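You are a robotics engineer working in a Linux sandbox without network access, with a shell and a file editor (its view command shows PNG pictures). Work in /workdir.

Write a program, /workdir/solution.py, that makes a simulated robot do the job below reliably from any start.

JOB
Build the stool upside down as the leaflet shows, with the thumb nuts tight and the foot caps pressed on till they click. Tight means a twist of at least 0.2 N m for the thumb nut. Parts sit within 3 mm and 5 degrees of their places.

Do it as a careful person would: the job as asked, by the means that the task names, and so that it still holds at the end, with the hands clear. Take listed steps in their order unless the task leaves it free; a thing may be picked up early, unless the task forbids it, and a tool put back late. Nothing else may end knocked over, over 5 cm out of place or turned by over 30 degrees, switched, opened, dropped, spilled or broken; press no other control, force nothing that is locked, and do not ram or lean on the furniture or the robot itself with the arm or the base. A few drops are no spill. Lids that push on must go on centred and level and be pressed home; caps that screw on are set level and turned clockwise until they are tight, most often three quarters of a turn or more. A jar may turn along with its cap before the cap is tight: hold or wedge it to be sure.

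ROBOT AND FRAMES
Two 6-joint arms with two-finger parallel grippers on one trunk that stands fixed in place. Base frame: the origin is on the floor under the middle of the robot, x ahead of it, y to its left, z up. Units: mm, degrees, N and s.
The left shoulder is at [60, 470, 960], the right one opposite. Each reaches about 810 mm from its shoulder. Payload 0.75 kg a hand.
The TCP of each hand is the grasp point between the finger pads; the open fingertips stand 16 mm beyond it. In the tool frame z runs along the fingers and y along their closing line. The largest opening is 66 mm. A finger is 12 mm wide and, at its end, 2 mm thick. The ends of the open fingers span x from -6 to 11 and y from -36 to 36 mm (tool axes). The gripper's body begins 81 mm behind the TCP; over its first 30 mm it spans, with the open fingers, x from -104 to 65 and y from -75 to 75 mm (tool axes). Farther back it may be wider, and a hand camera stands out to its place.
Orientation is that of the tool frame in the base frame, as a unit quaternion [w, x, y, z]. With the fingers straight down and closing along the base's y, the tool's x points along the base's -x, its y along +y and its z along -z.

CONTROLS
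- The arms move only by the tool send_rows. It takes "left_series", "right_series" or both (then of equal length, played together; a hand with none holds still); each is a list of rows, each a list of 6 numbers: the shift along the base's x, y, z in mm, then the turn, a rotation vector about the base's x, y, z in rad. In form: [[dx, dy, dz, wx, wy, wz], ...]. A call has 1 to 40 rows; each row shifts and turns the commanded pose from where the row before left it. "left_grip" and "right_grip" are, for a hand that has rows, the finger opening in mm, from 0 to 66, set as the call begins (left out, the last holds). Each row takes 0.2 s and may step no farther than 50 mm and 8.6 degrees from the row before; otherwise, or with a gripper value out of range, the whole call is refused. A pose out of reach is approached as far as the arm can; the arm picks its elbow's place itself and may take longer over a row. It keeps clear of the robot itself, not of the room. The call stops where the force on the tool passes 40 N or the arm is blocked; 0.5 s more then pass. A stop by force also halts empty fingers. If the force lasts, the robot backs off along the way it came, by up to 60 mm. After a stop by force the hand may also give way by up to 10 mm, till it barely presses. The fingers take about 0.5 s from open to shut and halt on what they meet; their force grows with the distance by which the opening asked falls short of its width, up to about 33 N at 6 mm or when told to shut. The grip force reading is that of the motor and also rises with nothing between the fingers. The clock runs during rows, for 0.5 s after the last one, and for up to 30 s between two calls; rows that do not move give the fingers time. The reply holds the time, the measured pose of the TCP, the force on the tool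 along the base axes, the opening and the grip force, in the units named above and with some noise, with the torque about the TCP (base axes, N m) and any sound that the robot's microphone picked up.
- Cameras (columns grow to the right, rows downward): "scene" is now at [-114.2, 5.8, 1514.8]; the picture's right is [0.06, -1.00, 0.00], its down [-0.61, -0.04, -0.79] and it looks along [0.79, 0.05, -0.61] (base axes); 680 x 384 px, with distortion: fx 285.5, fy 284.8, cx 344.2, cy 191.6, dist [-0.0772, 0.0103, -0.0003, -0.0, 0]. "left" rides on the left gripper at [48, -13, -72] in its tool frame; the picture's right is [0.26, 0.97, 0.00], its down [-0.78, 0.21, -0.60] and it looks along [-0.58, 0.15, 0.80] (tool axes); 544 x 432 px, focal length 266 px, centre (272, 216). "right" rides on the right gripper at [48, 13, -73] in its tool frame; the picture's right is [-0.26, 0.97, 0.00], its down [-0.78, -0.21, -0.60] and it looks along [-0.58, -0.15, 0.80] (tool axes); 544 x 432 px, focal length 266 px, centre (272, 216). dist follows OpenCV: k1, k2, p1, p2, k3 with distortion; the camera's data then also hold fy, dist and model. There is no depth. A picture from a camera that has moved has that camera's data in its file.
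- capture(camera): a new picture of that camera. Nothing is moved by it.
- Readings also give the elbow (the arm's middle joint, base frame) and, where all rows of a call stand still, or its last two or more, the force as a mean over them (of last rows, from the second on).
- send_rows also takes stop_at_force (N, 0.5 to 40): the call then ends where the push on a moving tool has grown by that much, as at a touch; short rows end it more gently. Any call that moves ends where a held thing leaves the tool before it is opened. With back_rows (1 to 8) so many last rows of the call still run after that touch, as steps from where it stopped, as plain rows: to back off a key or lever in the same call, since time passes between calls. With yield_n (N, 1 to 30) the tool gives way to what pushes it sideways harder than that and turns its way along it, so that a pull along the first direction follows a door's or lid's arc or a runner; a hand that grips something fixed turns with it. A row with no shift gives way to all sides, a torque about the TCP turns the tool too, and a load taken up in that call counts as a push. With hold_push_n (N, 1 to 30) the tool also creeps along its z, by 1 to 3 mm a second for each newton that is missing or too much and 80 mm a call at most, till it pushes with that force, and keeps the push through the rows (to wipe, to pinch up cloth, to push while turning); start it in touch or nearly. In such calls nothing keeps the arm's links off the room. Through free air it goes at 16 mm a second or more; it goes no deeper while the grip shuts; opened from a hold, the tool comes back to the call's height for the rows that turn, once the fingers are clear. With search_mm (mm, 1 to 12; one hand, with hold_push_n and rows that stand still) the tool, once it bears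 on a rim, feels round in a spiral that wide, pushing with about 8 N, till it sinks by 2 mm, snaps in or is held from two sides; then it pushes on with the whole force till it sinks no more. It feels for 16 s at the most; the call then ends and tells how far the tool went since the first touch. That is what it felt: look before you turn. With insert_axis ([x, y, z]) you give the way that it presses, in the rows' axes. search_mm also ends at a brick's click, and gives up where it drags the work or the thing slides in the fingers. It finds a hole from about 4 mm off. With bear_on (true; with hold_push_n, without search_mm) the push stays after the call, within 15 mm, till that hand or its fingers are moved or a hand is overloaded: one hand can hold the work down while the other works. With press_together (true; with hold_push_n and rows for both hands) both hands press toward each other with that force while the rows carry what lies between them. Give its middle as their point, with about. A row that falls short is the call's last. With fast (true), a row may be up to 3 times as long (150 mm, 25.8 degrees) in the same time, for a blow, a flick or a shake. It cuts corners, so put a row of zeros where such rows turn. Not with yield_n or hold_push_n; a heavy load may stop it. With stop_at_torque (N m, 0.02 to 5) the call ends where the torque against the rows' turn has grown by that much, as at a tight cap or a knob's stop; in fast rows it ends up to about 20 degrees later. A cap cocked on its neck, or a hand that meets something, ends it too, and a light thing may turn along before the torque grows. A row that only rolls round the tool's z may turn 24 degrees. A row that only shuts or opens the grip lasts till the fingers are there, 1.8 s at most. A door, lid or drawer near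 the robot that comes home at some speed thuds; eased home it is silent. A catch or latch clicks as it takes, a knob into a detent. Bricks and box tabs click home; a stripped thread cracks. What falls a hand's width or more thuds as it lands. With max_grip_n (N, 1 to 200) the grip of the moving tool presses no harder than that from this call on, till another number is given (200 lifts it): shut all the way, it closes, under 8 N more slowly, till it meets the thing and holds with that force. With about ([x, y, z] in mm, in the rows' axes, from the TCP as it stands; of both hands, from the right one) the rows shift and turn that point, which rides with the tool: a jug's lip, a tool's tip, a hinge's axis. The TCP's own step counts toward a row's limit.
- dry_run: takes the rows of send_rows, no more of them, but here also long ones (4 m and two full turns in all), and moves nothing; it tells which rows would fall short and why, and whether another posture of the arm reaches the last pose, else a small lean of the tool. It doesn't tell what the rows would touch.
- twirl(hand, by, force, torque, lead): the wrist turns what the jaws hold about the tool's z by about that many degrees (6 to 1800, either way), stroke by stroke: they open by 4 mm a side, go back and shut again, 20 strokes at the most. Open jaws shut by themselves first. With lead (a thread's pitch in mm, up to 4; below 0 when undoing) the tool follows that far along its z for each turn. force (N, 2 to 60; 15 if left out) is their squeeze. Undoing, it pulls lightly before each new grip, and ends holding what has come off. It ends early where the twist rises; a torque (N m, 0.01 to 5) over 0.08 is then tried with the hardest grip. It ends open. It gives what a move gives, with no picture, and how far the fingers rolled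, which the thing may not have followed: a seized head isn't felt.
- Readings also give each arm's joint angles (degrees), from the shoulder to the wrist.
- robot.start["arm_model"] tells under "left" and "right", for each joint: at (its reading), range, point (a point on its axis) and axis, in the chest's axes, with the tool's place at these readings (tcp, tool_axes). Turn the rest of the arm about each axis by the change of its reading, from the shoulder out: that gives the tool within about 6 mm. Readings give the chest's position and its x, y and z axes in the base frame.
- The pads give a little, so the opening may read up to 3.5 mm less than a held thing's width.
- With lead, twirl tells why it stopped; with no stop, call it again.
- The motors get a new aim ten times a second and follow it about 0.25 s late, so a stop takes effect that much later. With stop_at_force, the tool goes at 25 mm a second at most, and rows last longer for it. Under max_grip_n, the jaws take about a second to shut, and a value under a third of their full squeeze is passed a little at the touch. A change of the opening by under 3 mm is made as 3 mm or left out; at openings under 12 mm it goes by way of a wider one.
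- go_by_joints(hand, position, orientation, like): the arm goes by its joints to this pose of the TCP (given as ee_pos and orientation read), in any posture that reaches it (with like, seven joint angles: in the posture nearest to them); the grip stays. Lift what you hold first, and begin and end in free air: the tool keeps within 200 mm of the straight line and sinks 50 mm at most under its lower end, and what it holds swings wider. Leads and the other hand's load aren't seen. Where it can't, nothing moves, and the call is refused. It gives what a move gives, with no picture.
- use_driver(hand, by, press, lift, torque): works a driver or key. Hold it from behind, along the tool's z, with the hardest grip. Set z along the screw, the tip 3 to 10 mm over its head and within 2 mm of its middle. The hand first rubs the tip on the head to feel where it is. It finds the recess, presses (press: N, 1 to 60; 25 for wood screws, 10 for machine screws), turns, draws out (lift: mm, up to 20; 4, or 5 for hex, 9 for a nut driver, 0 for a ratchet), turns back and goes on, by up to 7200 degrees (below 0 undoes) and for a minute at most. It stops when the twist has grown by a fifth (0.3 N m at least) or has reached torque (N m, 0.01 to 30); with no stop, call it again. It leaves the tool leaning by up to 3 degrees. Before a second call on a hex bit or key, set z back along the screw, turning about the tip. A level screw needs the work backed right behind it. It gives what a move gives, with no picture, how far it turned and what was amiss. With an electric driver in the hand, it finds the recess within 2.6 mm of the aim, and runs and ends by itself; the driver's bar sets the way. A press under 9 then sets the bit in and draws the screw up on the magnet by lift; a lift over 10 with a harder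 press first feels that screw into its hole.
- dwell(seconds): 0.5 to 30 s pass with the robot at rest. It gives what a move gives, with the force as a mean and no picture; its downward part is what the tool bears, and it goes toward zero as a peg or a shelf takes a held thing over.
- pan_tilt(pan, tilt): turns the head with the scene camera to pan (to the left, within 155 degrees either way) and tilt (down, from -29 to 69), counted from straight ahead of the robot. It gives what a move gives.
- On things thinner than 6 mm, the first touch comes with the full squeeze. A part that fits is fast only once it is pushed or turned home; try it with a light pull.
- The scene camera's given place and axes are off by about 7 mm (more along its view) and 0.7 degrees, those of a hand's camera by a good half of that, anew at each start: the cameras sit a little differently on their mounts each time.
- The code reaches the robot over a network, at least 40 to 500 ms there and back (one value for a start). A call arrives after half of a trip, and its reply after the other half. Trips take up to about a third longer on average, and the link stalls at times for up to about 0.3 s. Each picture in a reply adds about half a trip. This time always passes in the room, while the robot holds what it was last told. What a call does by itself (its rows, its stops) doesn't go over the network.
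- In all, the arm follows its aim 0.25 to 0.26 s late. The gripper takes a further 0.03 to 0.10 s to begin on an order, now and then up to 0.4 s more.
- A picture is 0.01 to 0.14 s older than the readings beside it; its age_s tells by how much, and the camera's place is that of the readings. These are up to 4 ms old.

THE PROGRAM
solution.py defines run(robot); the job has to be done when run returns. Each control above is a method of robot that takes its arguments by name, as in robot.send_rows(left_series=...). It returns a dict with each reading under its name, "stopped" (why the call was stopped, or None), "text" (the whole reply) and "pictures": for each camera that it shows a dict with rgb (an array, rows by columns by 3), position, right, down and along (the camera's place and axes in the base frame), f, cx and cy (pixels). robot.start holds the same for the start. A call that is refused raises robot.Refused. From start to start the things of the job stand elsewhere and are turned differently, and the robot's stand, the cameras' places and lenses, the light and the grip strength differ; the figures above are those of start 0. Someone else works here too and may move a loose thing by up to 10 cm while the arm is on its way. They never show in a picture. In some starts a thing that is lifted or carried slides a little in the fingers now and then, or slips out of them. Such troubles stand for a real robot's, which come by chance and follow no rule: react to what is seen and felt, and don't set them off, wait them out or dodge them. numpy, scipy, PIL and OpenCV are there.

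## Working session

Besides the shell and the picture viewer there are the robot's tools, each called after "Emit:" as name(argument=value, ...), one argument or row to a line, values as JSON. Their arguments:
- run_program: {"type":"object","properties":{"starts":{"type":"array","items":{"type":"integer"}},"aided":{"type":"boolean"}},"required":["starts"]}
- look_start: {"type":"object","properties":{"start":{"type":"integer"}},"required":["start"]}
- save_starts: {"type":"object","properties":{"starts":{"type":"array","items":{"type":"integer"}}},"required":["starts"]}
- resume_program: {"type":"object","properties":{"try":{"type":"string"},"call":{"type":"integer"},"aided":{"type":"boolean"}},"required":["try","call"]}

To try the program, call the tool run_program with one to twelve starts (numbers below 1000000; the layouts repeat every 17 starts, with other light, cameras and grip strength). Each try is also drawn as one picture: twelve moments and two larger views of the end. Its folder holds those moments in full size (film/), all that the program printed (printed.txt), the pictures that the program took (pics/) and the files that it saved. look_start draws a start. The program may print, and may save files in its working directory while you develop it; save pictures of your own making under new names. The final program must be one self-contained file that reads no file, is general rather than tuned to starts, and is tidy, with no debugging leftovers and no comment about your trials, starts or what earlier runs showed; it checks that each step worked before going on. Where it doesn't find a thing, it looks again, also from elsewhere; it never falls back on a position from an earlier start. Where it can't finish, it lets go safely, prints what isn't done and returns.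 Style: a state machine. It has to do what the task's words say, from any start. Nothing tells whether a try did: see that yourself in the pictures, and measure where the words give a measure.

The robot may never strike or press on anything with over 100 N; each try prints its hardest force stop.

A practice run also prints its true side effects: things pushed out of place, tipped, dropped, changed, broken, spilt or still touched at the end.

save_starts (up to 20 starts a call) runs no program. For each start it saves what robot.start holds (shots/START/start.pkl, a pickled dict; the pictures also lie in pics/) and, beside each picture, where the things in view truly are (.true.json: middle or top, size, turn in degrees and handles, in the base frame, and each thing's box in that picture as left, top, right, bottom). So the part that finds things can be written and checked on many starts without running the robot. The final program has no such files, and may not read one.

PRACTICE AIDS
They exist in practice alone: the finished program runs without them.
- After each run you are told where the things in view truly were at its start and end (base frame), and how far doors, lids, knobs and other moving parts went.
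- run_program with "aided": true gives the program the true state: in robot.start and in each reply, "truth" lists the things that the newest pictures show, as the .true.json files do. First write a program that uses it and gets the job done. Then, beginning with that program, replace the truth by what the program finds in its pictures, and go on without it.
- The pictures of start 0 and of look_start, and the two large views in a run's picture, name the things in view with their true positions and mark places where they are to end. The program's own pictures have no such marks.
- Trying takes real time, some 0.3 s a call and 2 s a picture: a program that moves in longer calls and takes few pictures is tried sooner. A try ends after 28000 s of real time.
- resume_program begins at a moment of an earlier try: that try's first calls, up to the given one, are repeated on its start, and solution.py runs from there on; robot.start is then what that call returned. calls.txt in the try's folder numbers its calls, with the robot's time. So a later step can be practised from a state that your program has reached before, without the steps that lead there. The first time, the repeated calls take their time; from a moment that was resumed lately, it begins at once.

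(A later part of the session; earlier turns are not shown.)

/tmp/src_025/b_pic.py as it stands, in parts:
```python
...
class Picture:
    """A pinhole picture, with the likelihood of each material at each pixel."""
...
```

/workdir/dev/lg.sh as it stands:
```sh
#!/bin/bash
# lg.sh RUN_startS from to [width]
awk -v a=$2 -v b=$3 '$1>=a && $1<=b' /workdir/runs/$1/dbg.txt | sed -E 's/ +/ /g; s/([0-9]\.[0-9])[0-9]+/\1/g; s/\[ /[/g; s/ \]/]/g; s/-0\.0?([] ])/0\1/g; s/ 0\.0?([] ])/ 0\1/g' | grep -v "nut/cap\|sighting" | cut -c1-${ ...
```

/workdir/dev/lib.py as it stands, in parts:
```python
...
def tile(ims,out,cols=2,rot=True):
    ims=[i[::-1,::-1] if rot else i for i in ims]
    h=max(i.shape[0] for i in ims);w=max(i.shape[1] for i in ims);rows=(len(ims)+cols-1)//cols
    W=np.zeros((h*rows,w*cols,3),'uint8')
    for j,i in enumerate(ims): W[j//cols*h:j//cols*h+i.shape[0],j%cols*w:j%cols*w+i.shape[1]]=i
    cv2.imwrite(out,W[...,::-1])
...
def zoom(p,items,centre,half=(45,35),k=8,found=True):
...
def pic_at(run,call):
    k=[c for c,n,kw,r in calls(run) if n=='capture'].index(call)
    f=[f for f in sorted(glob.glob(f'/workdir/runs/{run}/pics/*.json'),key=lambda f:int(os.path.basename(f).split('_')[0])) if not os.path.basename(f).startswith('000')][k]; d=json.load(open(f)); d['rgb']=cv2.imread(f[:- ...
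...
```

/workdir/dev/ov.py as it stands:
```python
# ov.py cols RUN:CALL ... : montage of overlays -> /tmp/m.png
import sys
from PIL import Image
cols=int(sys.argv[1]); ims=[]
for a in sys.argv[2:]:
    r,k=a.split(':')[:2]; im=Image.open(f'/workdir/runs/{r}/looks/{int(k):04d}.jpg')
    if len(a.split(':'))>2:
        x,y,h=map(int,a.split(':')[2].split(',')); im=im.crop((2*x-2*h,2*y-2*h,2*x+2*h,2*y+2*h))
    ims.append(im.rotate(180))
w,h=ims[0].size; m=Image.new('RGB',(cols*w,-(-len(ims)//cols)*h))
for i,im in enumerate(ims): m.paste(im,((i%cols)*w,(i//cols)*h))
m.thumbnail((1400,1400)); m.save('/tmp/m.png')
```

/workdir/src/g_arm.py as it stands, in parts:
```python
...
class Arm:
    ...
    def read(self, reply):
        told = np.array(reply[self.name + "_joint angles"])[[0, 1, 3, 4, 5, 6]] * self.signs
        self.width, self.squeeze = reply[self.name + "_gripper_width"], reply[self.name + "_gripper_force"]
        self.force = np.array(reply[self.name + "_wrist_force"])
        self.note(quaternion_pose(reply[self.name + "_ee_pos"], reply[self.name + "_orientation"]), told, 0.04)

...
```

```bash
cd /workdir; cat dev/tw.py; cat dev/lib.py; cat dev/relook.py; cat src/f_belief.py
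```

```text
exec(open('/workdir/dev/lib.py').read())
run,a,b=sys.argv[1],int(sys.argv[2]),int(sys.argv[3]); prev=None
for c,n,kw,r in calls(run):
    if n=='capture' or 'left_ee_pos' not in r: continue
    h=kw.get('hand') or ('left' if 'left_series' in kw else 'right')
    if a<=c<=b and prev:
        R=q2R(r[h+'_orientation']); ax=R[:,2]
        rows=np.array(kw.get(h+'_series',np.zeros((1,6))))
        print(c,n[:4],'cmd %.1f'%np.degrees(rows[:,3:].sum(0)@ax),'rolled %.1f'%((r[h+'_joint angles'][6]-prev[h+'_joint angles'][6])*-SIDES[h]),'tq %.2f'%(-np.dot(r[h+'_wrist_torque'],ax)),'w %.1f g %.0f'%(r[h+'_gripper_width'],r[h+'_gripper_force']),'F',np.round(r[h+'_wrist_force']),'STOP' if r['stopped'] else '', kw.get(h+'_grip',''))
    prev=r
import glob,pickle,json,os,sys
for _f in sorted(glob.glob('/workdir/src/[a-x]_*.py')): exec(compile(open(_f).read(),_f,'exec'))
exec(open("/workdir/dev/models.py").read())
np.set_printoptions(precision=2,suppress=True,linewidth=200)
def q2R(q): return Rotation.from_quat([q[1],q[2],q[3],q[0]]).as_matrix()
def crude_block(p):
    m=(p.paint['finger']>0.5).astype('uint8'); m=cv2.morphologyEx(m,cv2.MORPH_OPEN,np.ones((5,5)))
    n,l,st,_=cv2.connectedComponentsWithStats(m)
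    p.blocked=cv2.dilate(np.isin(l,[i for i in range(1,n) if st[i,4]>9000]).astype('uint8'),np.ones((9,9)))
def draw(p,items,k=2,cam=None):
    im=cv2.resize(p.rgb.astype('uint8'),None,fx=k,fy=k,interpolation=cv2.INTER_CUBIC)
    for e,pose in items:
        uv=p.project(pose(e.points),cam); r=e.misfit(p,pose,cam)
        for u,rr in zip(uv,r):
            x,y=((u+.5)*k).astype(int)
            if 0<=x<im.shape[1] and 0<=y<im.shape[0]: im[y,x]=(0,255,255) if abs(rr)<.7 else (255,0,255)
    return im
def tile(ims,out,cols=2,rot=True):
    ims=[i[::-1,::-1] if rot else i for i in ims]
    h=max(i.shape[0] for i in ims);w=max(i.shape[1] for i in ims);rows=(len(ims)+cols-1)//cols
    W=np.zeros((h*rows,w*cols,3),'uint8')
    for j,i in enumerate(ims): W[j//cols*h:j//cols*h+i.shape[0],j%cols*w:j%cols*w+i.shape[1]]=i
    cv2.imwrite(out,W[...,::-1])
def load_views(run):
    L=pickle.load(open(run+'/log.pkl','rb')); V=[]; last=L[0][1]
    for tag,r in L:
        if 'left_ee_pos' in r: last=r; ltag=tag
        if tag=='cap':
            for c,d in r['pictures'].items():
                if c!='scene': V.append((c,d,last,ltag))
    return L,V
def cam_fit(p,bodies,scheds=((30,12),(20,6),(10,3),(5,1.5),(3,.7),(3,.5)),sig=np.r_[15,15,15,.08,.08,.08]):
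    P0=p.pose
    for reach,sc in scheds:
        E=[(Edges(p,[q for q in m if reach<12 or q.paint!='steel'],ps,reach,[b for b in bodies if b[0] is not m or b[1] is not ps]),ps) for m,ps in bodies]
        base=p.pose; w=np.concatenate([e.weight for e,_ in E])**.5
        def res(x):
            c=base.nudged(x); r=np.concatenate([e.misfit(p,ps,c) for e,ps in E])/sc
            return np.r_[w*np.sign(r)*np.sqrt(np.log1p(r*r)),c.minus(P0)/sig]
        p.pose=base.nudged(optimize.least_squares(res,np.zeros(6),x_scale=[1,1,1,.005,.005,.005],max_nfev=12).x)
    return E
def zoom(p,items,centre,half=(45,35),k=8,found=True):
    x0,y0=(np.array(centre)-half).astype(int); w,h=2*half[0],2*half[1]
    A=np.array([[1/k,0,x0+.5/k-.5],[0,1/k,y0+.5/k-.5]])
    im=cv2.warpAffine(p.rgb,A,(w*k,h*k),flags=cv2.INTER_CUBIC|cv2.WARP_INVERSE_MAP); im=np.clip(255*(np.clip(im,0,255)/255)**.8,0,255).astype('uint8')
    T=lambda u:tuple(int(round(a)) for a in (u-(x0,y0)+.5)*k-.5)
    for e,pose in items:
        for u,m in zip(p.project(pose(e.points)),e.pixels):
            if abs(u-centre).max()<400:
                if found: cv2.circle(im,T(m),1,(255,0,255),-1)
                cv2.circle(im,T(u),1,(0,255,255),-1)
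    return im
def calls(run):
    out=[]; f=open(f'/workdir/runs/{run}/calls.pkl','rb')
    while True:
        try: out.append(pickle.load(f))
        except EOFError: return out
def pics_of(run):
    return [(kw['camera'],r['pictures'][kw['camera']]) for _,n,kw,r in calls(run) if n=='capture']
def paintmap(p):
    im=np.zeros(p.rgb.shape)
    for k,c in dict(green=(0,110,0),wood=(200,60,0),gold=(255,230,0),steel=(150,150,150)).items(): im+=p.paint[k][...,None]*c
    b=p.paint['black'][...,None]; return np.clip(im*(1-b)+b*np.array([0,60,255]),0,255).astype('uint8')
def gam(p): return np.clip(255*(p.rgb/255)**.7,0,255).astype('uint8')
def track(run):
    """per call: hand, q before, q after, aim before, aim after, aim path, reply"""
    out=[]; cmd={}; q={}
    sh={n:np.array([60,470*s,960.]) for n,s in SIDES.items()}; sg={n:np.array([-s,1,1,-s,1,-s]) for n,s in SIDES.items()}
    for c,n,kw,r in calls(run):
        if n=='capture': continue
        new={h:solve_joints(sh[h],quaternion_pose(r[h+'_ee_pos'],r[h+'_orientation']),np.array(r[h+'_joint angles'])[[0,1,3,4,5,6]]*sg[h]) for h in SIDES}
        if n=='go_by_joints': h=kw['hand']; cmd[h]=quaternion_pose(kw['position'],kw['orientation'])
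        elif n=='send_rows':
            h='left' if 'left_series' in kw else 'right'
            if h in cmd and h in q:
                path=[solve_joints(sh[h],cmd[h],q[h])]
                for row in kw[h+'_series']: cmd[h]=cmd[h].nudged(np.array(row)); path.append(solve_joints(sh[h],cmd[h],path[-1]))
                out.append(dict(c=c,h=h,q0=q[h],q=new[h],path=np.array(path),r=r,kw=kw,sh=sh[h]))
        q=new
    return out
def load_job(run,call):
    import enum
    g=globals()
    class U(pickle.Unpickler):
        def persistent_load(s,i): return None if i[0]=='robot' else g[i[1]] if i[0]=='g' else g[i[1]][i[2]]
    return U(open(f'/workdir/runs/{run}/states/{call}.pkl','rb')).load()[2]
def pic_at(run,call):
    k=[c for c,n,kw,r in calls(run) if n=='capture'].index(call)
    f=[f for f in sorted(glob.glob(f'/workdir/runs/{run}/pics/*.json'),key=lambda f:int(os.path.basename(f).split('_')[0])) if not os.path.basename(f).startswith('000')][k]; d=json.load(open(f)); d['rgb']=cv2.imread(f[:-4]+'png')[...,::-1]; return d
def reply_at(run,call): return next(r for c,n,kw,r in calls(run) if c==call)
def dbg(*a): pass
def dbg_look(*a): pass
def D(t): return t*[1,1,1,57.3,57.3,57.3]
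exec(open('/workdir/dev/lib.py').read())
import copy
def setup(run,call):
    ks=sorted(int(os.path.basename(f)[:-4]) for f in glob.glob(f'/workdir/runs/{run}/states/*.pkl'))
    k=max(k for k in ks if k<call); job=load_job(run,k); C=calls(run)
    rep=[r for c,n,kw,r in C if c<call and 'left_ee_pos' in r][-1]
    for arm in job.arms: arm.read(rep)
    name=next(kw['camera'] for c,n,kw,r in C if c==call)
    arm=next(a for a in job.arms if a.name==name)
    return job,arm,arm.develop(pic_at(run,call))
if __name__=='__main__':
  run=sys.argv[1]
  for call in map(int,sys.argv[2:]):
    for s,a in ((0.6,0.12),(2,0.4),(4,0.8)):
        job,arm,p=setup(run,call); before=arm.place; cam=arm.camera.place
        b=arm.block[LOCAL]; job.belief.cov[b,b]+=spread(s,a)**2
        near=[t for t in job.world.things if t.shape and np.linalg.norm(t.place.t-p.pose.t)<400+150*(t.kind is SEAT) and p.shows(p.project(t.place(t.kind.inside)),-40).any()]
        sup=job.belief.fit(p,arm.camera,near,near)
        print(call,s,D(arm.place.minus(before)).round(1),' '.join('%s %.2f'%(t.kind.name[:4],v) for t,v in sup.items()),'q',arm.q.round())


# ---------------------------------------------------------------- what is known, and how well

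def spread(shift, tilt, yaw=None):
    """Standard deviations of a pose, from mm along its three axes and degrees."""
    return np.r_[np.broadcast_to(shift, 3), np.radians([tilt, tilt, tilt if yaw is None else yaw])]


def carried(pose_r, lever):
    """Maps a shift and turn in the given axes to the shift and turn of a point at the end of the lever."""
    rates = np.zeros((6, 6))
    rates[:3, :3] = rates[3:, 3:] = pose_r
    rates[:3, 3:] = np.cross(pose_r.T, lever).T
    return rates


class Belief:
    """A Kalman filter over the errors of the arms and the poses of the things."""

    def __init__(self):
        self.cov = np.zeros((0, 0))
        self.members = []

    def add(self, member, sigmas):
        count = len(self.cov)
        member.block = np.arange(count, count + len(sigmas))
        self.cov = np.pad(self.cov, (0, len(sigmas)))
        self.members.append(member)
        self.fade(member.block, sigmas)

    def fade(self, block, sigmas, kept=0.0):
        """Forgets all but a share of what was learnt about these entries."""
        self.cov[block] *= kept
        self.cov[:, block] *= kept
        self.cov[block, block] += (1 - kept ** 2) * np.square(sigmas)

    def loosen(self, thing, sigmas, pivot=None, kept=1.0):
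        """Allows for the thing having shifted and turned about a point, both in the frame of what bears it."""
        lever = carried(np.eye(3), np.zeros(3) if pivot is None else thing.pose.t - pivot)
        self.fade(thing.block, 0, kept)
        self.cov[np.ix_(thing.block, thing.block)] += lever @ np.diag(np.square(sigmas)) @ lever.T

    def hand_over(self, thing, bearer, pose, sigmas, pivot=None):
        thing.bearer, thing.pose = bearer, pose
        self.loosen(thing, sigmas, pivot, 0.0)

    def correct(self, change):
        for member in self.members:
            member.correct(change[member.block])

    def observe(self, rates, miss, sigmas):
        """Learns that what changes at these rates is off by so much."""
        lead = self.cov @ rates.T
        gain = np.linalg.solve(rates @ lead + np.diag(np.square(sigmas)), lead.T).T
        self.cov -= gain @ lead.T
        self.correct(gain @ miss)

    def between(self, thing, camera):
        """How the thing moves in the camera's view with each entry."""
        origin = thing.place.t
        return thing.rates(origin, len(self.cov)) - camera.rates(origin, len(self.cov))

    def blur(self, thing, camera, picture, cov):
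        """By how many pixels the thing may be off in the picture."""
        rates = self.between(thing, camera)
        place, local = thing.place, rates @ cov @ rates.T
        points = place(np.vstack([part.starts[::max(len(part.starts) // 6, 1)] for part in thing.shape[:4]]))
        points = points[picture.shows(picture.project(points), -150)]
        worst = 0.0
        for point in points:
            lever = carried(np.eye(3), point - place.t)[:3]
            worst = max(worst, np.sqrt(np.trace(lever @ local @ lever.T) / 2) / max(np.linalg.norm(point - picture.pose.t), 60))
        return worst * picture.f

    def fit(self, picture, camera, things, screens):
        """Fits the things to the picture and learns from those that it bears out. Returns their support."""
        support = {}
        while things:
            total, cov, found = self._converge(picture, camera, things, screens)
            support.update({t: e.support(picture, t.place) for t, e in found.items() if e.expected >= 12})
            doubted = [t for t in things if t in support and support[t] < t.kind.least_support]
            if not doubted:
                self.cov = (cov + cov.T) / 2
                break
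            self.correct(-total)
            picture.pose = camera.place
            things = [t for t in things if t not in doubted]
        return support

    def _converge(self, picture, camera, things, screens):
        total, cov = np.zeros(len(self.cov)), self.cov
        widest = {t: 26.0 for t in things}
        for stage in range(7):
            reach = {t: float(np.clip(round(2.5 * self.blur(t, camera, picture, cov) + 1.5), 2 + (stage == 0), widest[t])) for t in things}
            if stage:
                reach = {t: max(reach[t], round(0.35 * widest[t])) for t in things}
            widest = {t: max(2.0, round(0.7 * reach[t])) for t in things}
            found = {}
            for t in things:
                others = [(s.shape, s.place) for s in screens if s is not t]
                found[t] = Edges(picture, t.shape, t.place, reach[t], others)
            used = [t for t in things if found[t].expected >= 12 and len(found[t].points) >= 5]
            if not used:
                break
            for step in range(3):
                rates = np.vstack([self.between(t, camera) for t in used])
                scales = [reach[t] * (0.4, 0.28, 0.22)[step] for t in used]
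                normals, pulls = zip(*(found[t].equations(picture, t.place, s) for t, s in zip(used, scales)))
                normal, lead = linalg.block_diag(*normals), self.cov @ rates.T
                gain = np.linalg.solve(np.eye(len(rates)) + rates @ lead @ normal, lead.T).T
                change = gain @ (normal @ rates @ total - np.concatenate(pulls))
                self.correct(change - total)
                total, picture.pose = change, camera.place
            cov = self.cov - gain @ normal @ lead.T
            if max(reach.values()) <= 2:
                break
        return total, cov, found


class Thing:
    """Something with a pose relative to what bears it: the table, the seat or a hand."""

    def __init__(self, pose, bearer=None, kind=None):
        self.kind, self.pose, self.bearer = kind, pose, bearer
        self.loose, self.clarity = True, 0.0

    @property
    def shape(self):
        return self.kind.shape

    @property
    def place(self):
        return self.bearer.place * self.pose if self.bearer else self.pose

    def correct(self, change):
        self.pose = self.pose.nudged(change)

    def rates(self, point, size):
        rates = self.bearer.rates(point, size) if self.bearer else np.zeros((6, size))
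        rates[:, self.block] += carried(self.bearer.place.r if self.bearer else np.eye(3), point - self.place.t)
        return rates
```

```bash
cd /workdir; for s in 1 2 4 6 7 8 10; do echo "start $s: grip $(grep 'gripped nut' runs/027_start$s/dbg.txt | awk '{print $6}' | tr '\n' ' ')"; grep "STROKE\|strokes" runs/027_start$s/dbg.txt | awk '{ if ($3=="strokes") {printf "\n  [%s t%s a%s] ", $5,$7,$8} else if ($6<60) printf "%d:%d/%s ", $4,$6,substr($8,2) } END {print ""}' | cut -c1-330; done
```

```text
start 1: grip 23.2 23.1 23.3 

  [left t5 a120] 19:16/.22 20:15/.22 21:16/.21 22:18/.15 23:17/.33 
start 2: grip 24.0 23.6 24.0 

  [right t5 a120] 18:51/.21 19:15/.23 20:24/.23 21:24/.26 22:24/.24 23:24/.23 24:25/.24 25:25/.27 
start 4: grip 31.0 31.1 31.1 31.0 

  [right t10 a120] 
  [right t5 a100] 22:19/.24 23:19/.23 24:19/.17 25:19/.24 26:18/.22 27:18/.24 28:19/.19 29:18/.20 30:18/.23 31:20/.20 32:18/.23 33:20/.22 34:19/.22 35:2/.49 
start 6: grip 26.1 26.2 25.8 26.1 25.5 

  [right t14 a120] 18:20/.23 19:25/.11 20:19/.29 21:18/.34 
  [right t5 a120] 19:18/.28 20:20/.30 
  [left t10 a120] 18:18/.24 19:15/.20 20:16/.24 21:16/.25 22:16/.15 23:16/.22 24:17/.22 25:17/.23 26:17/.16 27:19/.20 28:18/.22 29:19/.25 30:19/.19 31:20/.21 32:18/.21 33:18/.24 34:17/.18 35:18/.21 36:19/.23 37:16/.24 38:18/.20 39:19/.20 40:18/.16 41:19/.19 42:20/.21 43:19/.15 44:18/.22 45:19/.22 46:20/.23 47:19/.18 48:36/.30 49
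  [left t10 a120] 19:16/.09 20:30/.26 21:27/.21 23:25/.26 24:27/.04 25:28/.28 26:27/.23 28:27/.07 29:31/.06 30:30/.25 32:30/.03 34:31/.21 
start 7: grip 33.0 32.5 32.7 

  [right t10 a120] 18:14/.25 19:6/.21 20:12/.24 21:9/.24 22:10/.23 23:8/.26 24:9/.24 25:9/.22 26:10/.25 27:10/.22 28:10/.25 29:8/.21 30:11/.28 31:7/.25 32:13/.23 33:9/.28 34:9/.17 35:11/.24 36:11/.22 37:9/.26 38:9/.24 39:13/.21 40:11/.26 41:10/.22 42:12/.26 43:8/.32 
  [left t14 a120] 18:4/.29 19:4/.31 
  [right t21 a120] 
  [right t21 a120] 
  [right t21 a120] 
  [right t21 a120] 
  [right t21 a120] 
start 8: grip 31.8 31.3 31.3 31.0 30.5 30.6 

  [right t5 a120] 18:4/.27 19:7/.26 20:8/.28 21:7/.28 22:7/.30 23:7/.32 
  [right t18 a120] 18:40/.27 19:5/.36 
  [left t5 a120] 18:7/.21 19:12/.28 20:5/.28 21:8/.19 22:5/.24 23:4/.19 24:9/.20 25:4/.26 26:4/.24 27:8/.26 28:6/.22 29:8/.23 30:6/.27 31:4/.20 32:9/.19 33:4/.26 34:4/.23 35:8/.30 36:9/.24 37:10/.20 38:5/.26 39:8/.27 40:4/.24 41:4/.26 42:8/.24 43:4/.18 44:6/.26 45:9/.20 46:5/.25 47:9/.23 48:4/.23 49:9/.21 50:4/.22 51:9/.22 52:5/
  [left t5 a120] 0:4/.37 
  [left t18 a120] 18:11/.35 
start 10: grip 32.8 

  [right t5 a120] 18:29/.19 19:21/.20 20:13/.20 21:12/.17 22:13/.21 23:12/.21 24:13/.18 25:12/.18 26:12/.19 27:13/.17 28:13/.18 29:12/.24 30:13/.21 31:13/.20 32:13/.22 33:14/.18 34:13/.20 35:13/.20 36:13/.19 37:13/.14 38:14/.21 39:12/.19 40:12/.24 41:16/.22 42:11/.23 43:12/.23 44:11/.26 45:18/.20 46:11/.14 47:15/.19 48:13/.17 49
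  [right t5 a120] 0:14/.20 1:12/.24 2:12/.21 3:12/.21 4:12/.21 5:13/.19 6:13/.22 7:12/.19 8:14/.22 9:13/.20 10:13/.21 11:12/.18 12:13/.20 13:13/.18 14:12/.23 15:14/.20 16:13/.23 17:13/.24 18:11/.19 19:13/.21 20:13/.17 21:14/.23 22:12/.22 23:11/.21 24:11/.16 25:13/.20 26:13/.18 27:13/.21 28:13/.15 29:12/.19 30:14/.17 31:13/.23 32
  [right t5 a120] 0:11/.22 1:14/.22 2:11/.19 3:15/.21 4:10/.21 5:15/.20 6:12/.17 7:16/.20 8:13/.16 9:13/.16 10:13/.21 11:13/.23 12:13/.19 13:15/.20 14:12/.21 15:13/.16 16:15/.23 17:12/.21 18:14/.22 19:13/.16 20:15/.17 21:13/.22 22:15/.19 23:12/.15 24:15/.18 25:13/.22 26:15/.19 27:13/.18 28:13/.17 29:14/.16 30:15/.18 31:14/.16 32
  [right t5 a120] 0:14/.21 1:11/.20 2:26/.20 3:20/.18 4:13/.23 5:13/.18 6:13/.21 7:13/.24 8:13/.22 9:14/.17 10:13/.19 11:16/.18 12:12/.20 13:13/.17 14:14/.18 15:13/.17 16:14/.17 17:12/.15 18:13/.20 19:13/.19 20:13/.15 21:14/.19 22:14/.20 23:14/.14 24:13/.18 25:13/.20 26:13/.20 27:14/.15 28:13/.19 29:13/.25 30:15/.16 31:14/.21 32
  [right t5 a120] 0:12/.22 1:12/.21 2:12/.22 3:13/.20 4:12/.18 5:14/.22 6:13/.19 7:13/.15 8:14/.23 9:12/.20 10:13/.20 11:14/.19 12:13/.22 13:15/.17 14:12/.17 15:14/.17 16:12/.20 17:12/.13 18:14/.18 19:13/.21 20:14/.21 21:12/.19 22:15/.18 23:14/.20 24:13/.19 25:14/.15 26:14/.15 27:13/.16 28:14/.20 29:14/.15 30:14/.22 31:13/.21 32
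  [right t5 a120] 0:12/.23 1:12/.18 2:13/.22 3:12/.18 4:14/.22 5:12/.23 6:12/.21 7:14/.23 8:13/.17 9:12/.17 10:13/.21 11:13/.19 12:14/.20 13:13/.17 14:14/.18 15:12/.18 16:16/.21 17:10/.21 18:13/.18 19:11/.21 20:14/.26 21:12/.15 22:12/.20 23:13/.18 24:12/.18 25:13/.16 26:13/.18 27:13/.19 28:13/.21 29:12/.21 30:13/.17 31:12/.15 32
```

```bash
cd /workdir; dev/lg.sh 027_start7 780 850 200 | grep -v "follow\|nudge\|direct\|joints" | sed -E 's/(leg|stra|wash|cap) [0-9.]+ //g' | cut -c1-170 | head -70
```

```text
 781 1297.8 >> send_rows ['stopped in row 9 (left hand): the torque grew by the amount asked; the commanded pose is now the measured one']
 783 1300.4 STROKE 17 turned 100 twist 0.2 width 25.1 height 0 miss [0.2 1.7 1.1]
 787 1307.0 >> send_rows ['stopped in row 5 (left hand): the torque grew by the amount asked; the commanded pose is now the measured one']
 789 1309.5 STROKE 18 turned 4 twist 0.2 width 25.5 height 0 miss [-2.0 -1.3 2.2]
 791 1313.0 >> send_rows ['stopped in row 5 (left hand): the torque grew by the amount asked; the commanded pose is now the measured one']
 793 1315.7 STROKE 19 turned 4 twist 0.3 width 25.5 height 0 miss [0.6 0.3 0.2]
 796 1320.2 === CHOOSE cpu 82 23:01:18
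 796 1320.2 === PICK cpu 82 23:01:18
 796 1320.2 PICK nut [301.0 -291.0 739.1] right cost 4.9 tilt 25 to [535.4 -21.4 771.1] slot
 796 1320.2 route l to [300. 600. 1060.] q [28. -16. 107. 0 89. 8.] length 675 least gap 22.5
 797 1325.1 route r to [315.9 -314.4 802.3] q [15. 16. 130. 34. 47. 46.] length 427 least gap 32.6
 799 1328.5 look r [1. -0.2 0.2 0 0 0] nut 0.7
 801 1330.7 look r [0.4 -0.2 0.1 0 0 0] nut 0.7
 803 1332.8 look r [0.2 0 0 0 0. 0] nut 0.8
 805 1336.0 gripped nut 24.4 32.7 [-0.2 -0.5 -0.8 0.3 0 0.0]
 807 1337.9 look r [-0.1 0 -0.2 0 0 0.0] nut 0.6 | held 0.6 [-0.6 -0.1 0.6 -0.3 0.1 -0.4]
 807 1337.9 === FIT cpu 83 23:01:29
 807 1337.9 route r to [528.0 -26.0 829.6] q [45. 50. 58. -8. 47. -160.] length 653 least gap 22.5
 810 1348.7 in hand 0.3 -> 0.4 [3.5 0 -1.8 1.7 8.2 0.5]
 810 1348.7 look r [0 0.3 0.1 0 0 0] seat 0.8 nut 0.2 nut 0.3 | held 0.3 [0 0 -0.3 0.3 0 0.2]
 812 1351.2 in hand 0.4 -> 0.4 [1.2 -0.4 -1.0 2.1 1.8 0.6]
 812 1351.2 look r [0.2 0 0.0 0 0 0] seat 1.0 nut 0.4 | held 0.4 [-0.1 0 -0.3 0.3 -0.5 0.1]
 813 1351.2 in hand 0.4 -> 0.4 [1.0 -0.4 -0.8 2.1 1.6 0.3]
 813 1351.2 look r [0.0 0 0.0 0 0 0] seat 1.0 nut 0.4 | held 0.4 [0 0 -0.1 0.2 -0.5 0.1]
 813 1351.2 feel [-1.1 0 5.3 -0.2 1.5 -0.2] pent [1.4 -0.9 0]
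 814 1353.7 feel [1.2 -1.2 3.3 -0.3 1.5 -0.2] pent [0.3 0.2 0.1]
 815 1354.9 feel [-0.1 0.8 2.8 -0.3 1.5 -0.2] pent [0 0 0]
 816 1356.1 feel [0.2 0.3 2.7 -0.4 1.5 -0.3] pent [0.1 -0.1 0]
 817 1357.2 feel [0.8 0.4 -1.4 -0.2 1.5 -0.2] pent [-0.4 -0.4 -2.3]
 818 1358.4 feel [1.3 0.3 -1.5 -0.3 1.3 -0.1] pent [-0.6 -0.6 -1.0]
 819 1359.6 feel [0.9 0 -1.7 -0.4 1.4 -0.3] pent [-0.8 -0.4 -0.4]
 820 1360.8 feel [0.6 -0.5 -4.0 -0.4 1.4 -0.2] pent [-0.4 0 -0.3]
 821 1360.8 in hand 0.3 -> 0.4 [1.1 -0.5 -0.7 2.7 2.4 1.1]
 821 1360.8 look r [-0.1 0 -0.1 0 0.0 0] seat 0.9 nut 0.3 | held 0.3 [0.0 0 -0.1 0.1 -0.6 0.2]
 821 1360.8 entered [-0.4 -0.1 5.4] 2.3
 821 1360.8 lower [-0.4 -0.1 -0.6 -0.6 2.2 -0.5] pent [-0.7 -0.7 -1.3] F [1.6 1.3 5.9]
 824 1365.8 === CHECK cpu 84 23:02:10
 825 1365.8 look r [0 0 -0.2 0 0 0] seat 0.8 nut 0.6 nut 0.6 leg 0.5
 825 1365.8 CHECK nut 0.6 [-0.3 -0.5 5.9 0.2 0 0]
 825 1365.8 === CHOOSE cpu 84 23:02:11
 825 1365.8 === TIGHTEN cpu 84 23:02:11
 825 1365.8 strokes 6.2 right tilt 21 120
 825 1365.8 route r to [518.0 -34.5 842.1] q [44. 49. 57. -2. 53. -95.] length 100 least gap 14.0
 827 1369.9 look r [0.0 0.4 -0.1 0 0 0] seat 1.0 nut 0.5 nut 0.5
 830 1374.8 look r [0.1 0 -0.2 0 0 0] seat 0.1 nut 0.4 nut 0.4 wash 0.3
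 833 1381.0 STROKE 0 turned 119 twist 0 width 25.7 height 5.5 miss [3.0 -0.1 -0.7]
 837 1388.6 STROKE 1 turned 119 twist 0 width 24.9 height 5.1 miss [2.0 1.1 2.3]
 839 1394.1 STROKE 2 turned 119 twist 0 width 0 height 4.8 miss [1.5 -0.1 1.5]
 839 1394.1 UPSET TIGHTEN Upset('lost hold of the nut')
 839 1394.1 === REGROUP cpu 85 23:02:46
 843 1399.2 look r [-0.1 0.4 -0.2 0 0 0] seat 0.3 nut 0.0
 843 1399.2 === CHOOSE cpu 86 23:02:49
 843 1399.2 === TIGHTEN cpu 86 23:02:49
 843 1399.2 strokes 6.2 right tilt 21 120
 843 1399.2 route r to [518.0 -34.8 841.0] q [44. 49. 58. -2. 52. -95.] length 96 least gap 14.6
 845 1402.5 look r [0.0 0 -0.4 0 0 0] seat 1.0 nut 0.5 nut 0.1
 848 1407.5 look r [0.0 0 0.0 0 0 0] seat 0.1 nut 0.4 nut 0 wash 0.3
```

```bash
cd /workdir; python3 dev/ov.py 3 027_start7:813 027_start7:821 027_start7:825 027_start7:827 027_start7:830 027_start7:843; python3 dev/tw.py 027_start7 828 842
```

```text
828 send cmd -0.3 rolled -0.3 tq 0.01 w 38.5 g 0 F [-3. -4. -0.]  
829 send cmd -60.0 rolled -59.3 tq -0.02 w 38.5 g 0 F [-5. -5.  1.]  38.0
831 send cmd -0.0 rolled -0.5 tq 0.02 w 38.5 g 0 F [-3. -3. -0.]  
832 go_b cmd 0.0 rolled 0.0 tq 0.02 w 38.5 g 0 F [-1. -2. -0.]  
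833 send cmd 119.9 rolled 119.2 tq 0.02 w 25.7 g 33 F [ 3.  2. -2.]  0.0
834 send cmd -120.3 rolled -118.8 tq 0.03 w 37.8 g 0 F [ 2.  3. -1.]  38.0
835 send cmd 0.0 rolled -0.3 tq 0.01 w 37.8 g 0 F [2. 3. 0.]  
836 go_b cmd 0.0 rolled -0.1 tq -0.01 w 37.8 g 0 F [ 0.  0. -0.]  
837 send cmd 119.9 rolled 119.3 tq 0.07 w 24.9 g 33 F [ 0. -2.  4.]  0.0
838 send cmd -120.4 rolled -119.1 tq 0.01 w 37.8 g 0 F [-1. -0. -0.]  38.0
839 send cmd 119.9 rolled 118.7 tq 0.01 w 0.0 g 26 F [-1. -0. -0.]  0.0
840 go_b cmd 0.0 rolled 0.2 tq -0.03 w 0.0 g 26 F [-1. -0. -1.]  
841 send cmd 0.0 rolled 0.0 tq 0.02 w 31.9 g 0 F [-2. -1. -0.]  32.0
842 send cmd -0.3 rolled -0.1 tq -0.01 w 31.9 g 0 F [-0. -0. -2.]  
```

View /tmp/m.png

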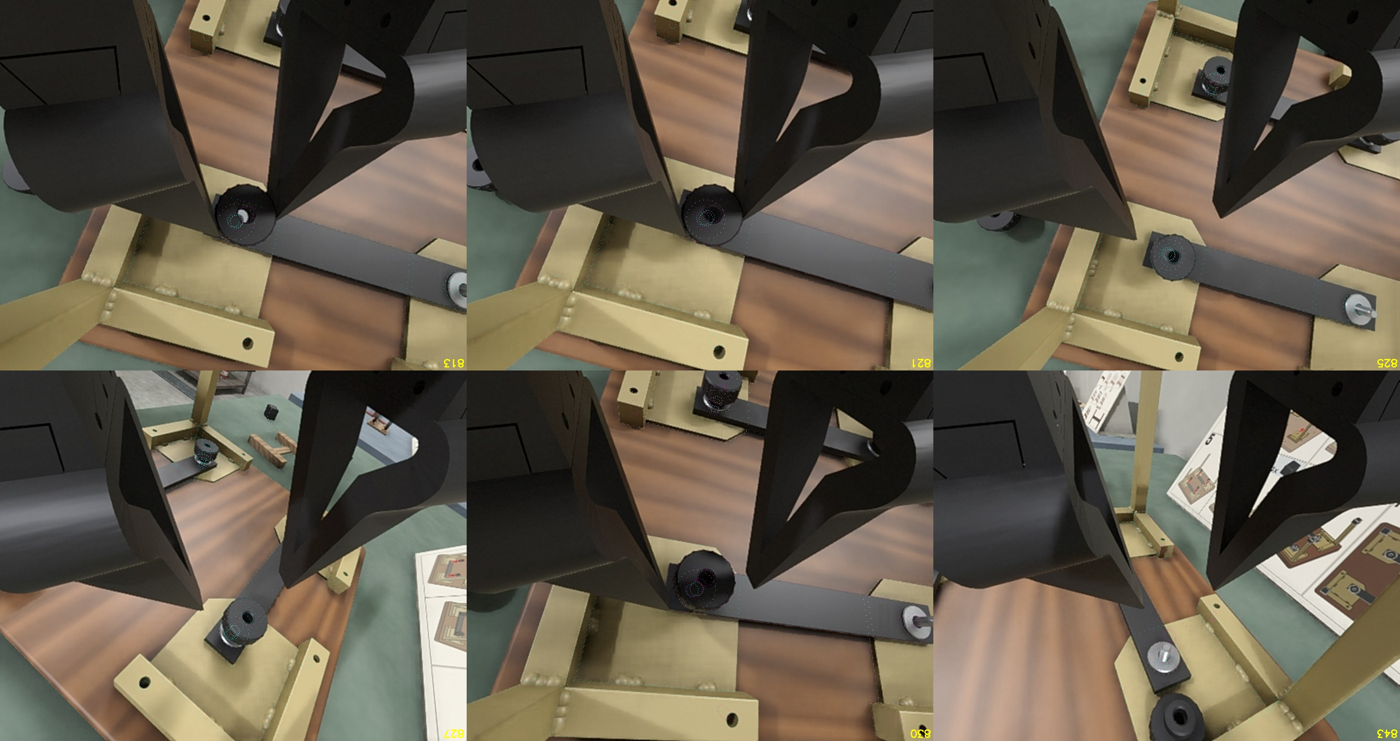

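```bash
cd /workdir; cat src/c_fit.py src/b_pic.py; sed -n 95,204p src/a_geom.py
```

```text
# ---------------------------------------------------------------- fitting shapes to pictures

class Edges:
    """Points on a shape's edges, each with the line in a picture on which it was found."""

    def __init__(self, picture, shape, pose, reach, screens=(), step=3.0):
        eye = pose.inv(picture.pose.t)
        found = [self._sample(part, eye, picture.f / step) for part in shape]
        self.part = np.concatenate([np.full(len(f[0]), k) for k, f in enumerate(found)])
        self.edge, self.along, self.points, tangents, self.outline = (np.concatenate(c) for c in zip(*found))
        world = pose(self.points)
        self.pixels = picture.project(world)
        keep = picture.shows(self.pixels) & (picture.pose.inv(world)[:, 2] > 15)
        for other, place in [(shape, pose), *screens]:
            index = np.flatnonzero(keep)
            local, other_eye = place.inv(world[index]), place.inv(picture.pose.t)
            for part in other:
                if isinstance(part, Solid):
                    keep[index[part.hides(local, other_eye)]] = False
        ahead = picture.project(pose(self.points + 0.05 * tangents))
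        normals = unit((ahead - self.pixels)[:, ::-1] * (1, -1))
        inward = np.array([part.centre for part in shape])[self.part] - self.points
        inward = picture.project(pose(self.points + 0.05 * unit(inward))) - self.pixels
        self.normals = normals * -np.sign(np.sum(normals * inward, 1))[:, None]
        self.shift, self.weight = np.zeros((2, len(world)))
        self._keep(keep)
        paints = np.array([part.paint for part in shape])[self.part]
        for paint in np.unique(paints):
            k = paints == paint
            self.shift[k], self.weight[k] = picture.seek(self.pixels[k], self.normals[k], self.outline[k], paint, reach)
        self.expected, self.rim = len(self.points), (self.points[self.outline], self.normals[self.outline])
        self._keep(self.weight > 0.05)
        self.pixels = self.pixels + self.normals * self.shift[:, None]

    @staticmethod
    def _sample(part, eye, density):
        index, outline = part.edges(eye)
        a, b = part.starts[index], part.ends[index]
        length = np.minimum(np.linalg.norm(unit(a - eye) - unit(b - eye), axis=1) * density, 60)
        ends = np.cumsum(length)
        total = length.sum()
        count = max(int(total), min(int(2.5 * total), 20))
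        marks = (np.arange(count) + 0.5) * total / max(count, 1)
        k = np.searchsorted(ends, marks)
        along = 1 - (ends[k] - marks) / length[k]
        return index[k], along, a[k] + along[:, None] * (b - a)[k], unit(b - a)[k], outline[k]

    def _keep(self, keep):
        for name in ("part", "edge", "along", "points", "outline", "pixels", "normals", "shift", "weight"):
            setattr(self, name, getattr(self, name)[keep])

    def misfit(self, picture, pose, camera=None):
        return np.sum((picture.project(pose(self.points), camera) - self.pixels) * self.normals, 1)

    def support(self, picture, pose):
        """The share of the edges in view that the picture bears out."""
        return np.sum((abs(self.misfit(picture, pose)) < 1.0) & (self.weight > 0.2)) / max(self.expected, 1)

    def equations(self, picture, pose, scale):
        """Normal equations for a shift and turn of the shape; a common thickening of its outline is left free."""
        world = pose(self.points)
        seen = picture.pose.inv(world)
        slope = np.c_[self.normals, -np.sum(self.normals * seen[:, :2], 1) / seen[:, 2]] * picture.f / seen[:, 2:]
        slope = slope @ picture.pose.r.T
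        rows = np.c_[slope, np.cross(world - pose.t, slope), self.outline]
        misfit = self.misfit(picture, pose)
        weight = self.weight / (1 + (misfit / scale) ** 2) / (0.6 * max(scale, 0.5)) ** 2
        weight *= (1 + len(weight) / 12) ** -0.6
        normal, pull = rows.T @ (rows * weight[:, None]), rows.T @ (weight * misfit)
        share = normal[:6, 6] / (normal[6, 6] + 0.25 ** -2)
        return normal[:6, :6] - np.outer(share, normal[6, :6]), pull[:6] - share * pull[6]


# ---------------------------------------------------------------- pictures

TABLE_CHROMA = np.array([-0.17, -0.10])


class Picture:
    """A pinhole picture, with the likelihood of each material at each pixel."""

    def __init__(self, data, cast=None):
        self.f = float(data["f"])
        self.centre = np.array([data["cx"], data["cy"]]) - 0.5
        axes = np.array([data["right"], data["down"], data["along"]], float).T
        self.given = Pose(Rotation.from_matrix(axes).as_matrix(), data["position"])
        self.pose = self.given
        rgb = np.asarray(data["rgb"])
        self.size = np.array(rgb.shape[1::-1])
        if data.get("dist") is not None:
            lens = np.array([[self.f, 0, self.centre[0]], [0, data.get("fy", self.f), self.centre[1]], [0, 0, 1]])
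            ideal = lens.copy()
            ideal[1, 1] = self.f
            rgb = cv2.undistort(rgb, lens, np.asarray(data["dist"], float), None, ideal)
        self.rgb = rgb.astype(np.float32)
        self.smooth = cv2.GaussianBlur(self.rgb, (0, 0), 0.6)
        self.blocked, self.claimed = np.zeros((2,) + rgb.shape[:2], np.uint8)
        self._sort_colours(cast)

    def _sort_colours(self, cast):
        soft = cv2.GaussianBlur(self.rgb, (0, 0), 0.9) + 4
        chroma = np.log(soft[..., [0, 2]] / soft[..., 1:2])
        self.grey = soft.mean(2)
        guess = TABLE_CHROMA + ((0.0, -0.09) if cast is None else cast)
        lit = (self.grey > 45) & (chroma[..., 0] < guess[0] + 0.09)
        greens = chroma[lit & (np.linalg.norm(chroma - guess, axis=2) < 0.17)]
        self.cast = guess - TABLE_CHROMA
        if len(greens) > 4000:
            guess = np.median(greens, 0)
            self.cast = np.median(greens[np.linalg.norm(greens - guess, axis=1) < 0.07], 0) - TABLE_CHROMA
        red, blue = np.moveaxis(chroma - self.cast.astype(np.float32), 2, 0)
        green = sigmoid((-red - 0.075) / 0.02)
        self.bluish = blue > 0.08
        wood = sigmoid((red - 0.10) / 0.025) * sigmoid((red + 0.52 * blue) / 0.018)
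        gold = sigmoid((-blue - 0.17) / 0.03) * sigmoid((red + 0.03) / 0.025) * (1 - wood)
        neutral = np.clip(1 - green - wood - gold, 0, 1)
        self.level = float(np.percentile(self.grey[green > 0.5], 70)) if np.sum(green > 0.5) > 4000 else 110.0
        light = np.clip(np.log(4 * self.grey / self.level) / 1.5, 0, 1)
        hued = np.maximum(green, (wood + gold) * sigmoid((self.grey - 24) / 2))
        self.paint = {"green": green, "wood": wood, "gold": gold, "steel": neutral * (0.3 + 0.7 * light),
                      "black": (1 - hued) * (1 - 0.5 * light ** 2), "dark": -np.log(self.grey) / 1.2}

    def project(self, points, pose=None):
        seen = (pose or self.pose).inv(points)
        return seen[..., :2] / np.maximum(seen[..., 2:], 1e-3) * self.f + self.centre

    def rays(self, pixels):
        flat = (np.asarray(pixels, float) - self.centre) / self.f
        return np.concatenate([flat, np.ones_like(flat[..., :1])], -1) @ self.pose.r.T

    def on_level(self, pixels, z):
        rays = self.rays(pixels)
        return self.pose.t + rays * ((z - self.pose.t[2]) / np.minimum(rays[..., 2:], -1e-3))

    def shows(self, pixels, margin=3):
        inside = np.all((pixels > margin) & (pixels < self.size - 1 - margin), -1)
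        return inside & (read_at(self.blocked, pixels) == 0)

    def cover(self, mask, corners, margin=2):
        """Marks in the mask what a convex thing with these corners covers."""
        seen = self.pose.inv(corners)
        if np.sum(seen[:, 2] > 5) < 3:
            return
        seen[:, 2] = np.maximum(seen[:, 2], 5)
        hull = cv2.convexHull(np.clip(self.project(self.pose(seen)), -2e4, 2e4).round().astype(np.int32))
        cv2.fillConvexPoly(mask, hull, 1)
        cv2.polylines(mask, [hull], True, 1, 2 * margin + 1)

    def seek(self, pixels, normals, outline, paint, reach):
        """How far along each normal the edge lies, and how far that is to be trusted."""
        steps = np.arange(-reach - 4, reach + 4.01, 0.5)
        line = pixels[:, None] + steps[None, :, None] * normals[:, None]
        across = normals[:, None, ::-1] * (0.9, -0.9)
        colour = sum(read_at(self.smooth, line + k * across) for k in (-1, 0, 1)) / 3
        slope = np.linalg.norm(np.gradient(colour, 0.5, axis=1), axis=2)
        strength = slope / np.sqrt(colour.mean(2) + 20)
        inner = np.cumsum(read_at(self.paint[paint], line), 1)
        drop = np.zeros_like(inner)
        drop[:, 6:-6] = (2 * inner[:, 6:-6] - inner[:, :-12] - inner[:, 12:]) / 6
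        peak = (slope >= np.roll(slope, 1, 1)) & (slope > np.roll(slope, -1, 1)) & (abs(steps) <= reach)
        clear = strength / (strength + 0.8)
        merit = np.where(outline[:, None], np.clip(drop - 0.12, 0, 0.6) / 0.6 * np.sqrt(clear), 0.7 * clear * (strength > 0.3))
        merit = merit * peak * (1 - 0.5 * (steps / reach) ** 2)
        best = np.clip(merit.argmax(1), 2, len(steps) - 3)
        rows = np.arange(len(pixels))
        before, top, after = (slope[rows, best + k] for k in (-2, 0, 2))
        shift = steps[best] + np.clip(0.5 * (after - before) / np.maximum(2 * top - before - after, 1e-6), -0.5, 0.5)
        usable = self.shows(pixels + normals * shift[:, None])
        return shift, merit[rows, best] * usable


def read_at(image, pixels):
    flat = np.asarray(pixels, np.float32).reshape(-1, 2)
    count = len(flat)
    padded = np.zeros((count // 1024 + 1, 1024, 2), np.float32)
    padded.reshape(-1, 2)[:count] = flat
    values = cv2.remap(image, padded, None, cv2.INTER_LINEAR, borderMode=cv2.BORDER_REPLICATE)
    return values.reshape((-1,) + image.shape[2:])[:count].reshape(np.shape(pixels)[:-1] + image.shape[2:])
    def shifted(self, shift):
        return Pose(self.r, self.t + shift)

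    def nudged(self, twist):
        """Shifted and turned about its own origin, along the parent's axes."""
        return Pose(turn(twist[3:]) @ self.r, self.t + twist[:3])

    def minus(self, other):
        return np.r_[self.t - other.t, turn_of(self.r @ other.r.T)]


# ---------------------------------------------------------------- shapes

def circle(radius, centre=(0, 0), sides=32):
    a = np.arange(sides) * 2 * np.pi / sides
    return np.c_[np.cos(a), np.sin(a)] * radius * (1 + 3.3 / sides ** 2) + centre


def oblong(x0, x1, y0, y1):
    return np.array([[x0, y0], [x1, y0], [x1, y1], [x0, y1]], float)


def rounded_square(half, radius, steps=5):
    corners = []
    for k in range(4):
        a = np.radians(90 * k + np.linspace(0, 90, steps))
        centre = (half - radius) * np.sign([np.cos(a[1]), np.sin(a[1])])
        corners.append(centre + radius * np.c_[np.cos(a), np.sin(a)])
    return np.vstack(corners)


def along(outline, z, count):
    """Points spread evenly along a closed outline, at this height."""
    closed = np.vstack([outline, outline[:1]])
    way = np.r_[0, np.cumsum(np.linalg.norm(np.diff(closed, axis=0), axis=1))]
    marks = (np.arange(count) + 0.5) * way[-1] / count
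    return np.c_[np.interp(marks, way, closed[:, 0]), np.interp(marks, way, closed[:, 1]), np.full(count, z)]


def grid(*axes):
    return np.array(list(itertools.product(*axes)), float)


class Solid:
    """A convex solid made of like outlines stacked along z."""

    def __init__(self, levels, paint, creases=False):
        self.paint = paint
        v = np.array([np.c_[ring, np.full(len(ring), z)] for ring, z in levels])
        m, n, _ = v.shape
        ahead = np.roll(v, -1, axis=1)
        sides = unit(np.cross(ahead[:-1] - v[:-1], v[1:] - v[:-1])).reshape(-1, 3)
        self.normals = np.vstack([sides, -Z, Z])
        self.offsets = np.r_[np.sum(sides * v[:-1].reshape(-1, 3), 1), -v[0, 0, 2], v[-1, 0, 2]]
        face = np.arange((m - 1) * n).reshape(m - 1, n)
        below = np.vstack([np.full(n, face.size), face])
        above = np.vstack([face, np.full(n, face.size + 1)])
        self.starts = np.vstack([v.reshape(-1, 3), v[:-1].reshape(-1, 3)])
        self.ends = np.vstack([ahead.reshape(-1, 3), v[1:].reshape(-1, 3)])
        self.left = np.r_[below.ravel(), np.roll(face, 1, axis=1).ravel()]
        self.right = np.r_[above.ravel(), face.ravel()]
        bend = np.sum(self.normals[self.left] * self.normals[self.right], 1)
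        self.sharp = (bend < 0.65) & creases
        self.corners = v.reshape(-1, 3)
        self.centre = self.corners.mean(0)
        self.radius = np.linalg.norm(self.corners - self.centre, axis=1).max()

    def edges(self, eye):
        """Edges that face the eye: their numbers, and whether each is an outline."""
        facing = self.normals @ eye > self.offsets
        outline = facing[self.left] != facing[self.right]
        index = np.flatnonzero(outline | (self.sharp & facing[self.left]))
        return index, outline[index]

    def hides(self, points, eye, grow=-0.15):
        """Which of the points it hides from the eye."""
        rays = eye - points
        along = np.clip(np.sum((self.centre - points) * rays, 1) / np.sum(rays ** 2, 1), 0, 1)
        gap = np.linalg.norm(points + along[:, None] * rays - self.centre, axis=1)
        near = np.flatnonzero(gap < self.radius + abs(grow))
        room = self.offsets + grow - points[near] @ self.normals.T
        rate = rays[near] @ self.normals.T
        cut = room / np.where(abs(rate) < 1e-9, 1e-9, rate)
        first = np.where(rate <= -1e-9, cut, 0).max(1, initial=0)
        last = np.where(rate > -1e-9, cut, 1).min(1, initial=1)
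        hidden = np.zeros(len(points), bool)
        hidden[near] = first < last
        return hidden


class Hole:
    """The upper rim of a hole."""

    def __init__(self, centre, radius, paint):
        self.paint = paint
        self.centre = np.array(centre, float)
        self.starts = np.c_[circle(radius, centre[:2]), np.full(32, centre[2])]
        self.ends = np.roll(self.starts, -1, axis=0)

    def edges(self, eye):
        count = len(self.starts) if eye[2] > self.centre[2] else 0
        return np.arange(count), np.zeros(count, bool)


def turned(profile, paint, centre=(0, 0), sides=32, creases=False):
    return Solid([(circle(r, centre, sides), z) for r, z in profile], paint, creases)


def prism(outline, z0, z1, paint, creases=True):
    return Solid([(outline, z0), (outline, z1)], paint, creases)
```

```bash
cd /workdir; cat > dev/n1.py <<'E'
exec(open('/workdir/dev/relook.py').read().split("if __name__")[0])
ims=[]
for run,call in [('027_start2',722),('027_start2',725),('027_start7',807),('027_start7',825),('027_start4',870),('027_start4',888)]:
    d=pic_at(run,call); p=Picture(d)
    c={825:(339,132),888:(262,58)}.get(call,(262,192))
    ims.append(zoom(p,[],c,(48,48),5))
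tile(ims,'/tmp/m.png',3)
E
python3 dev/n1.py
```

```text
(no output)
```

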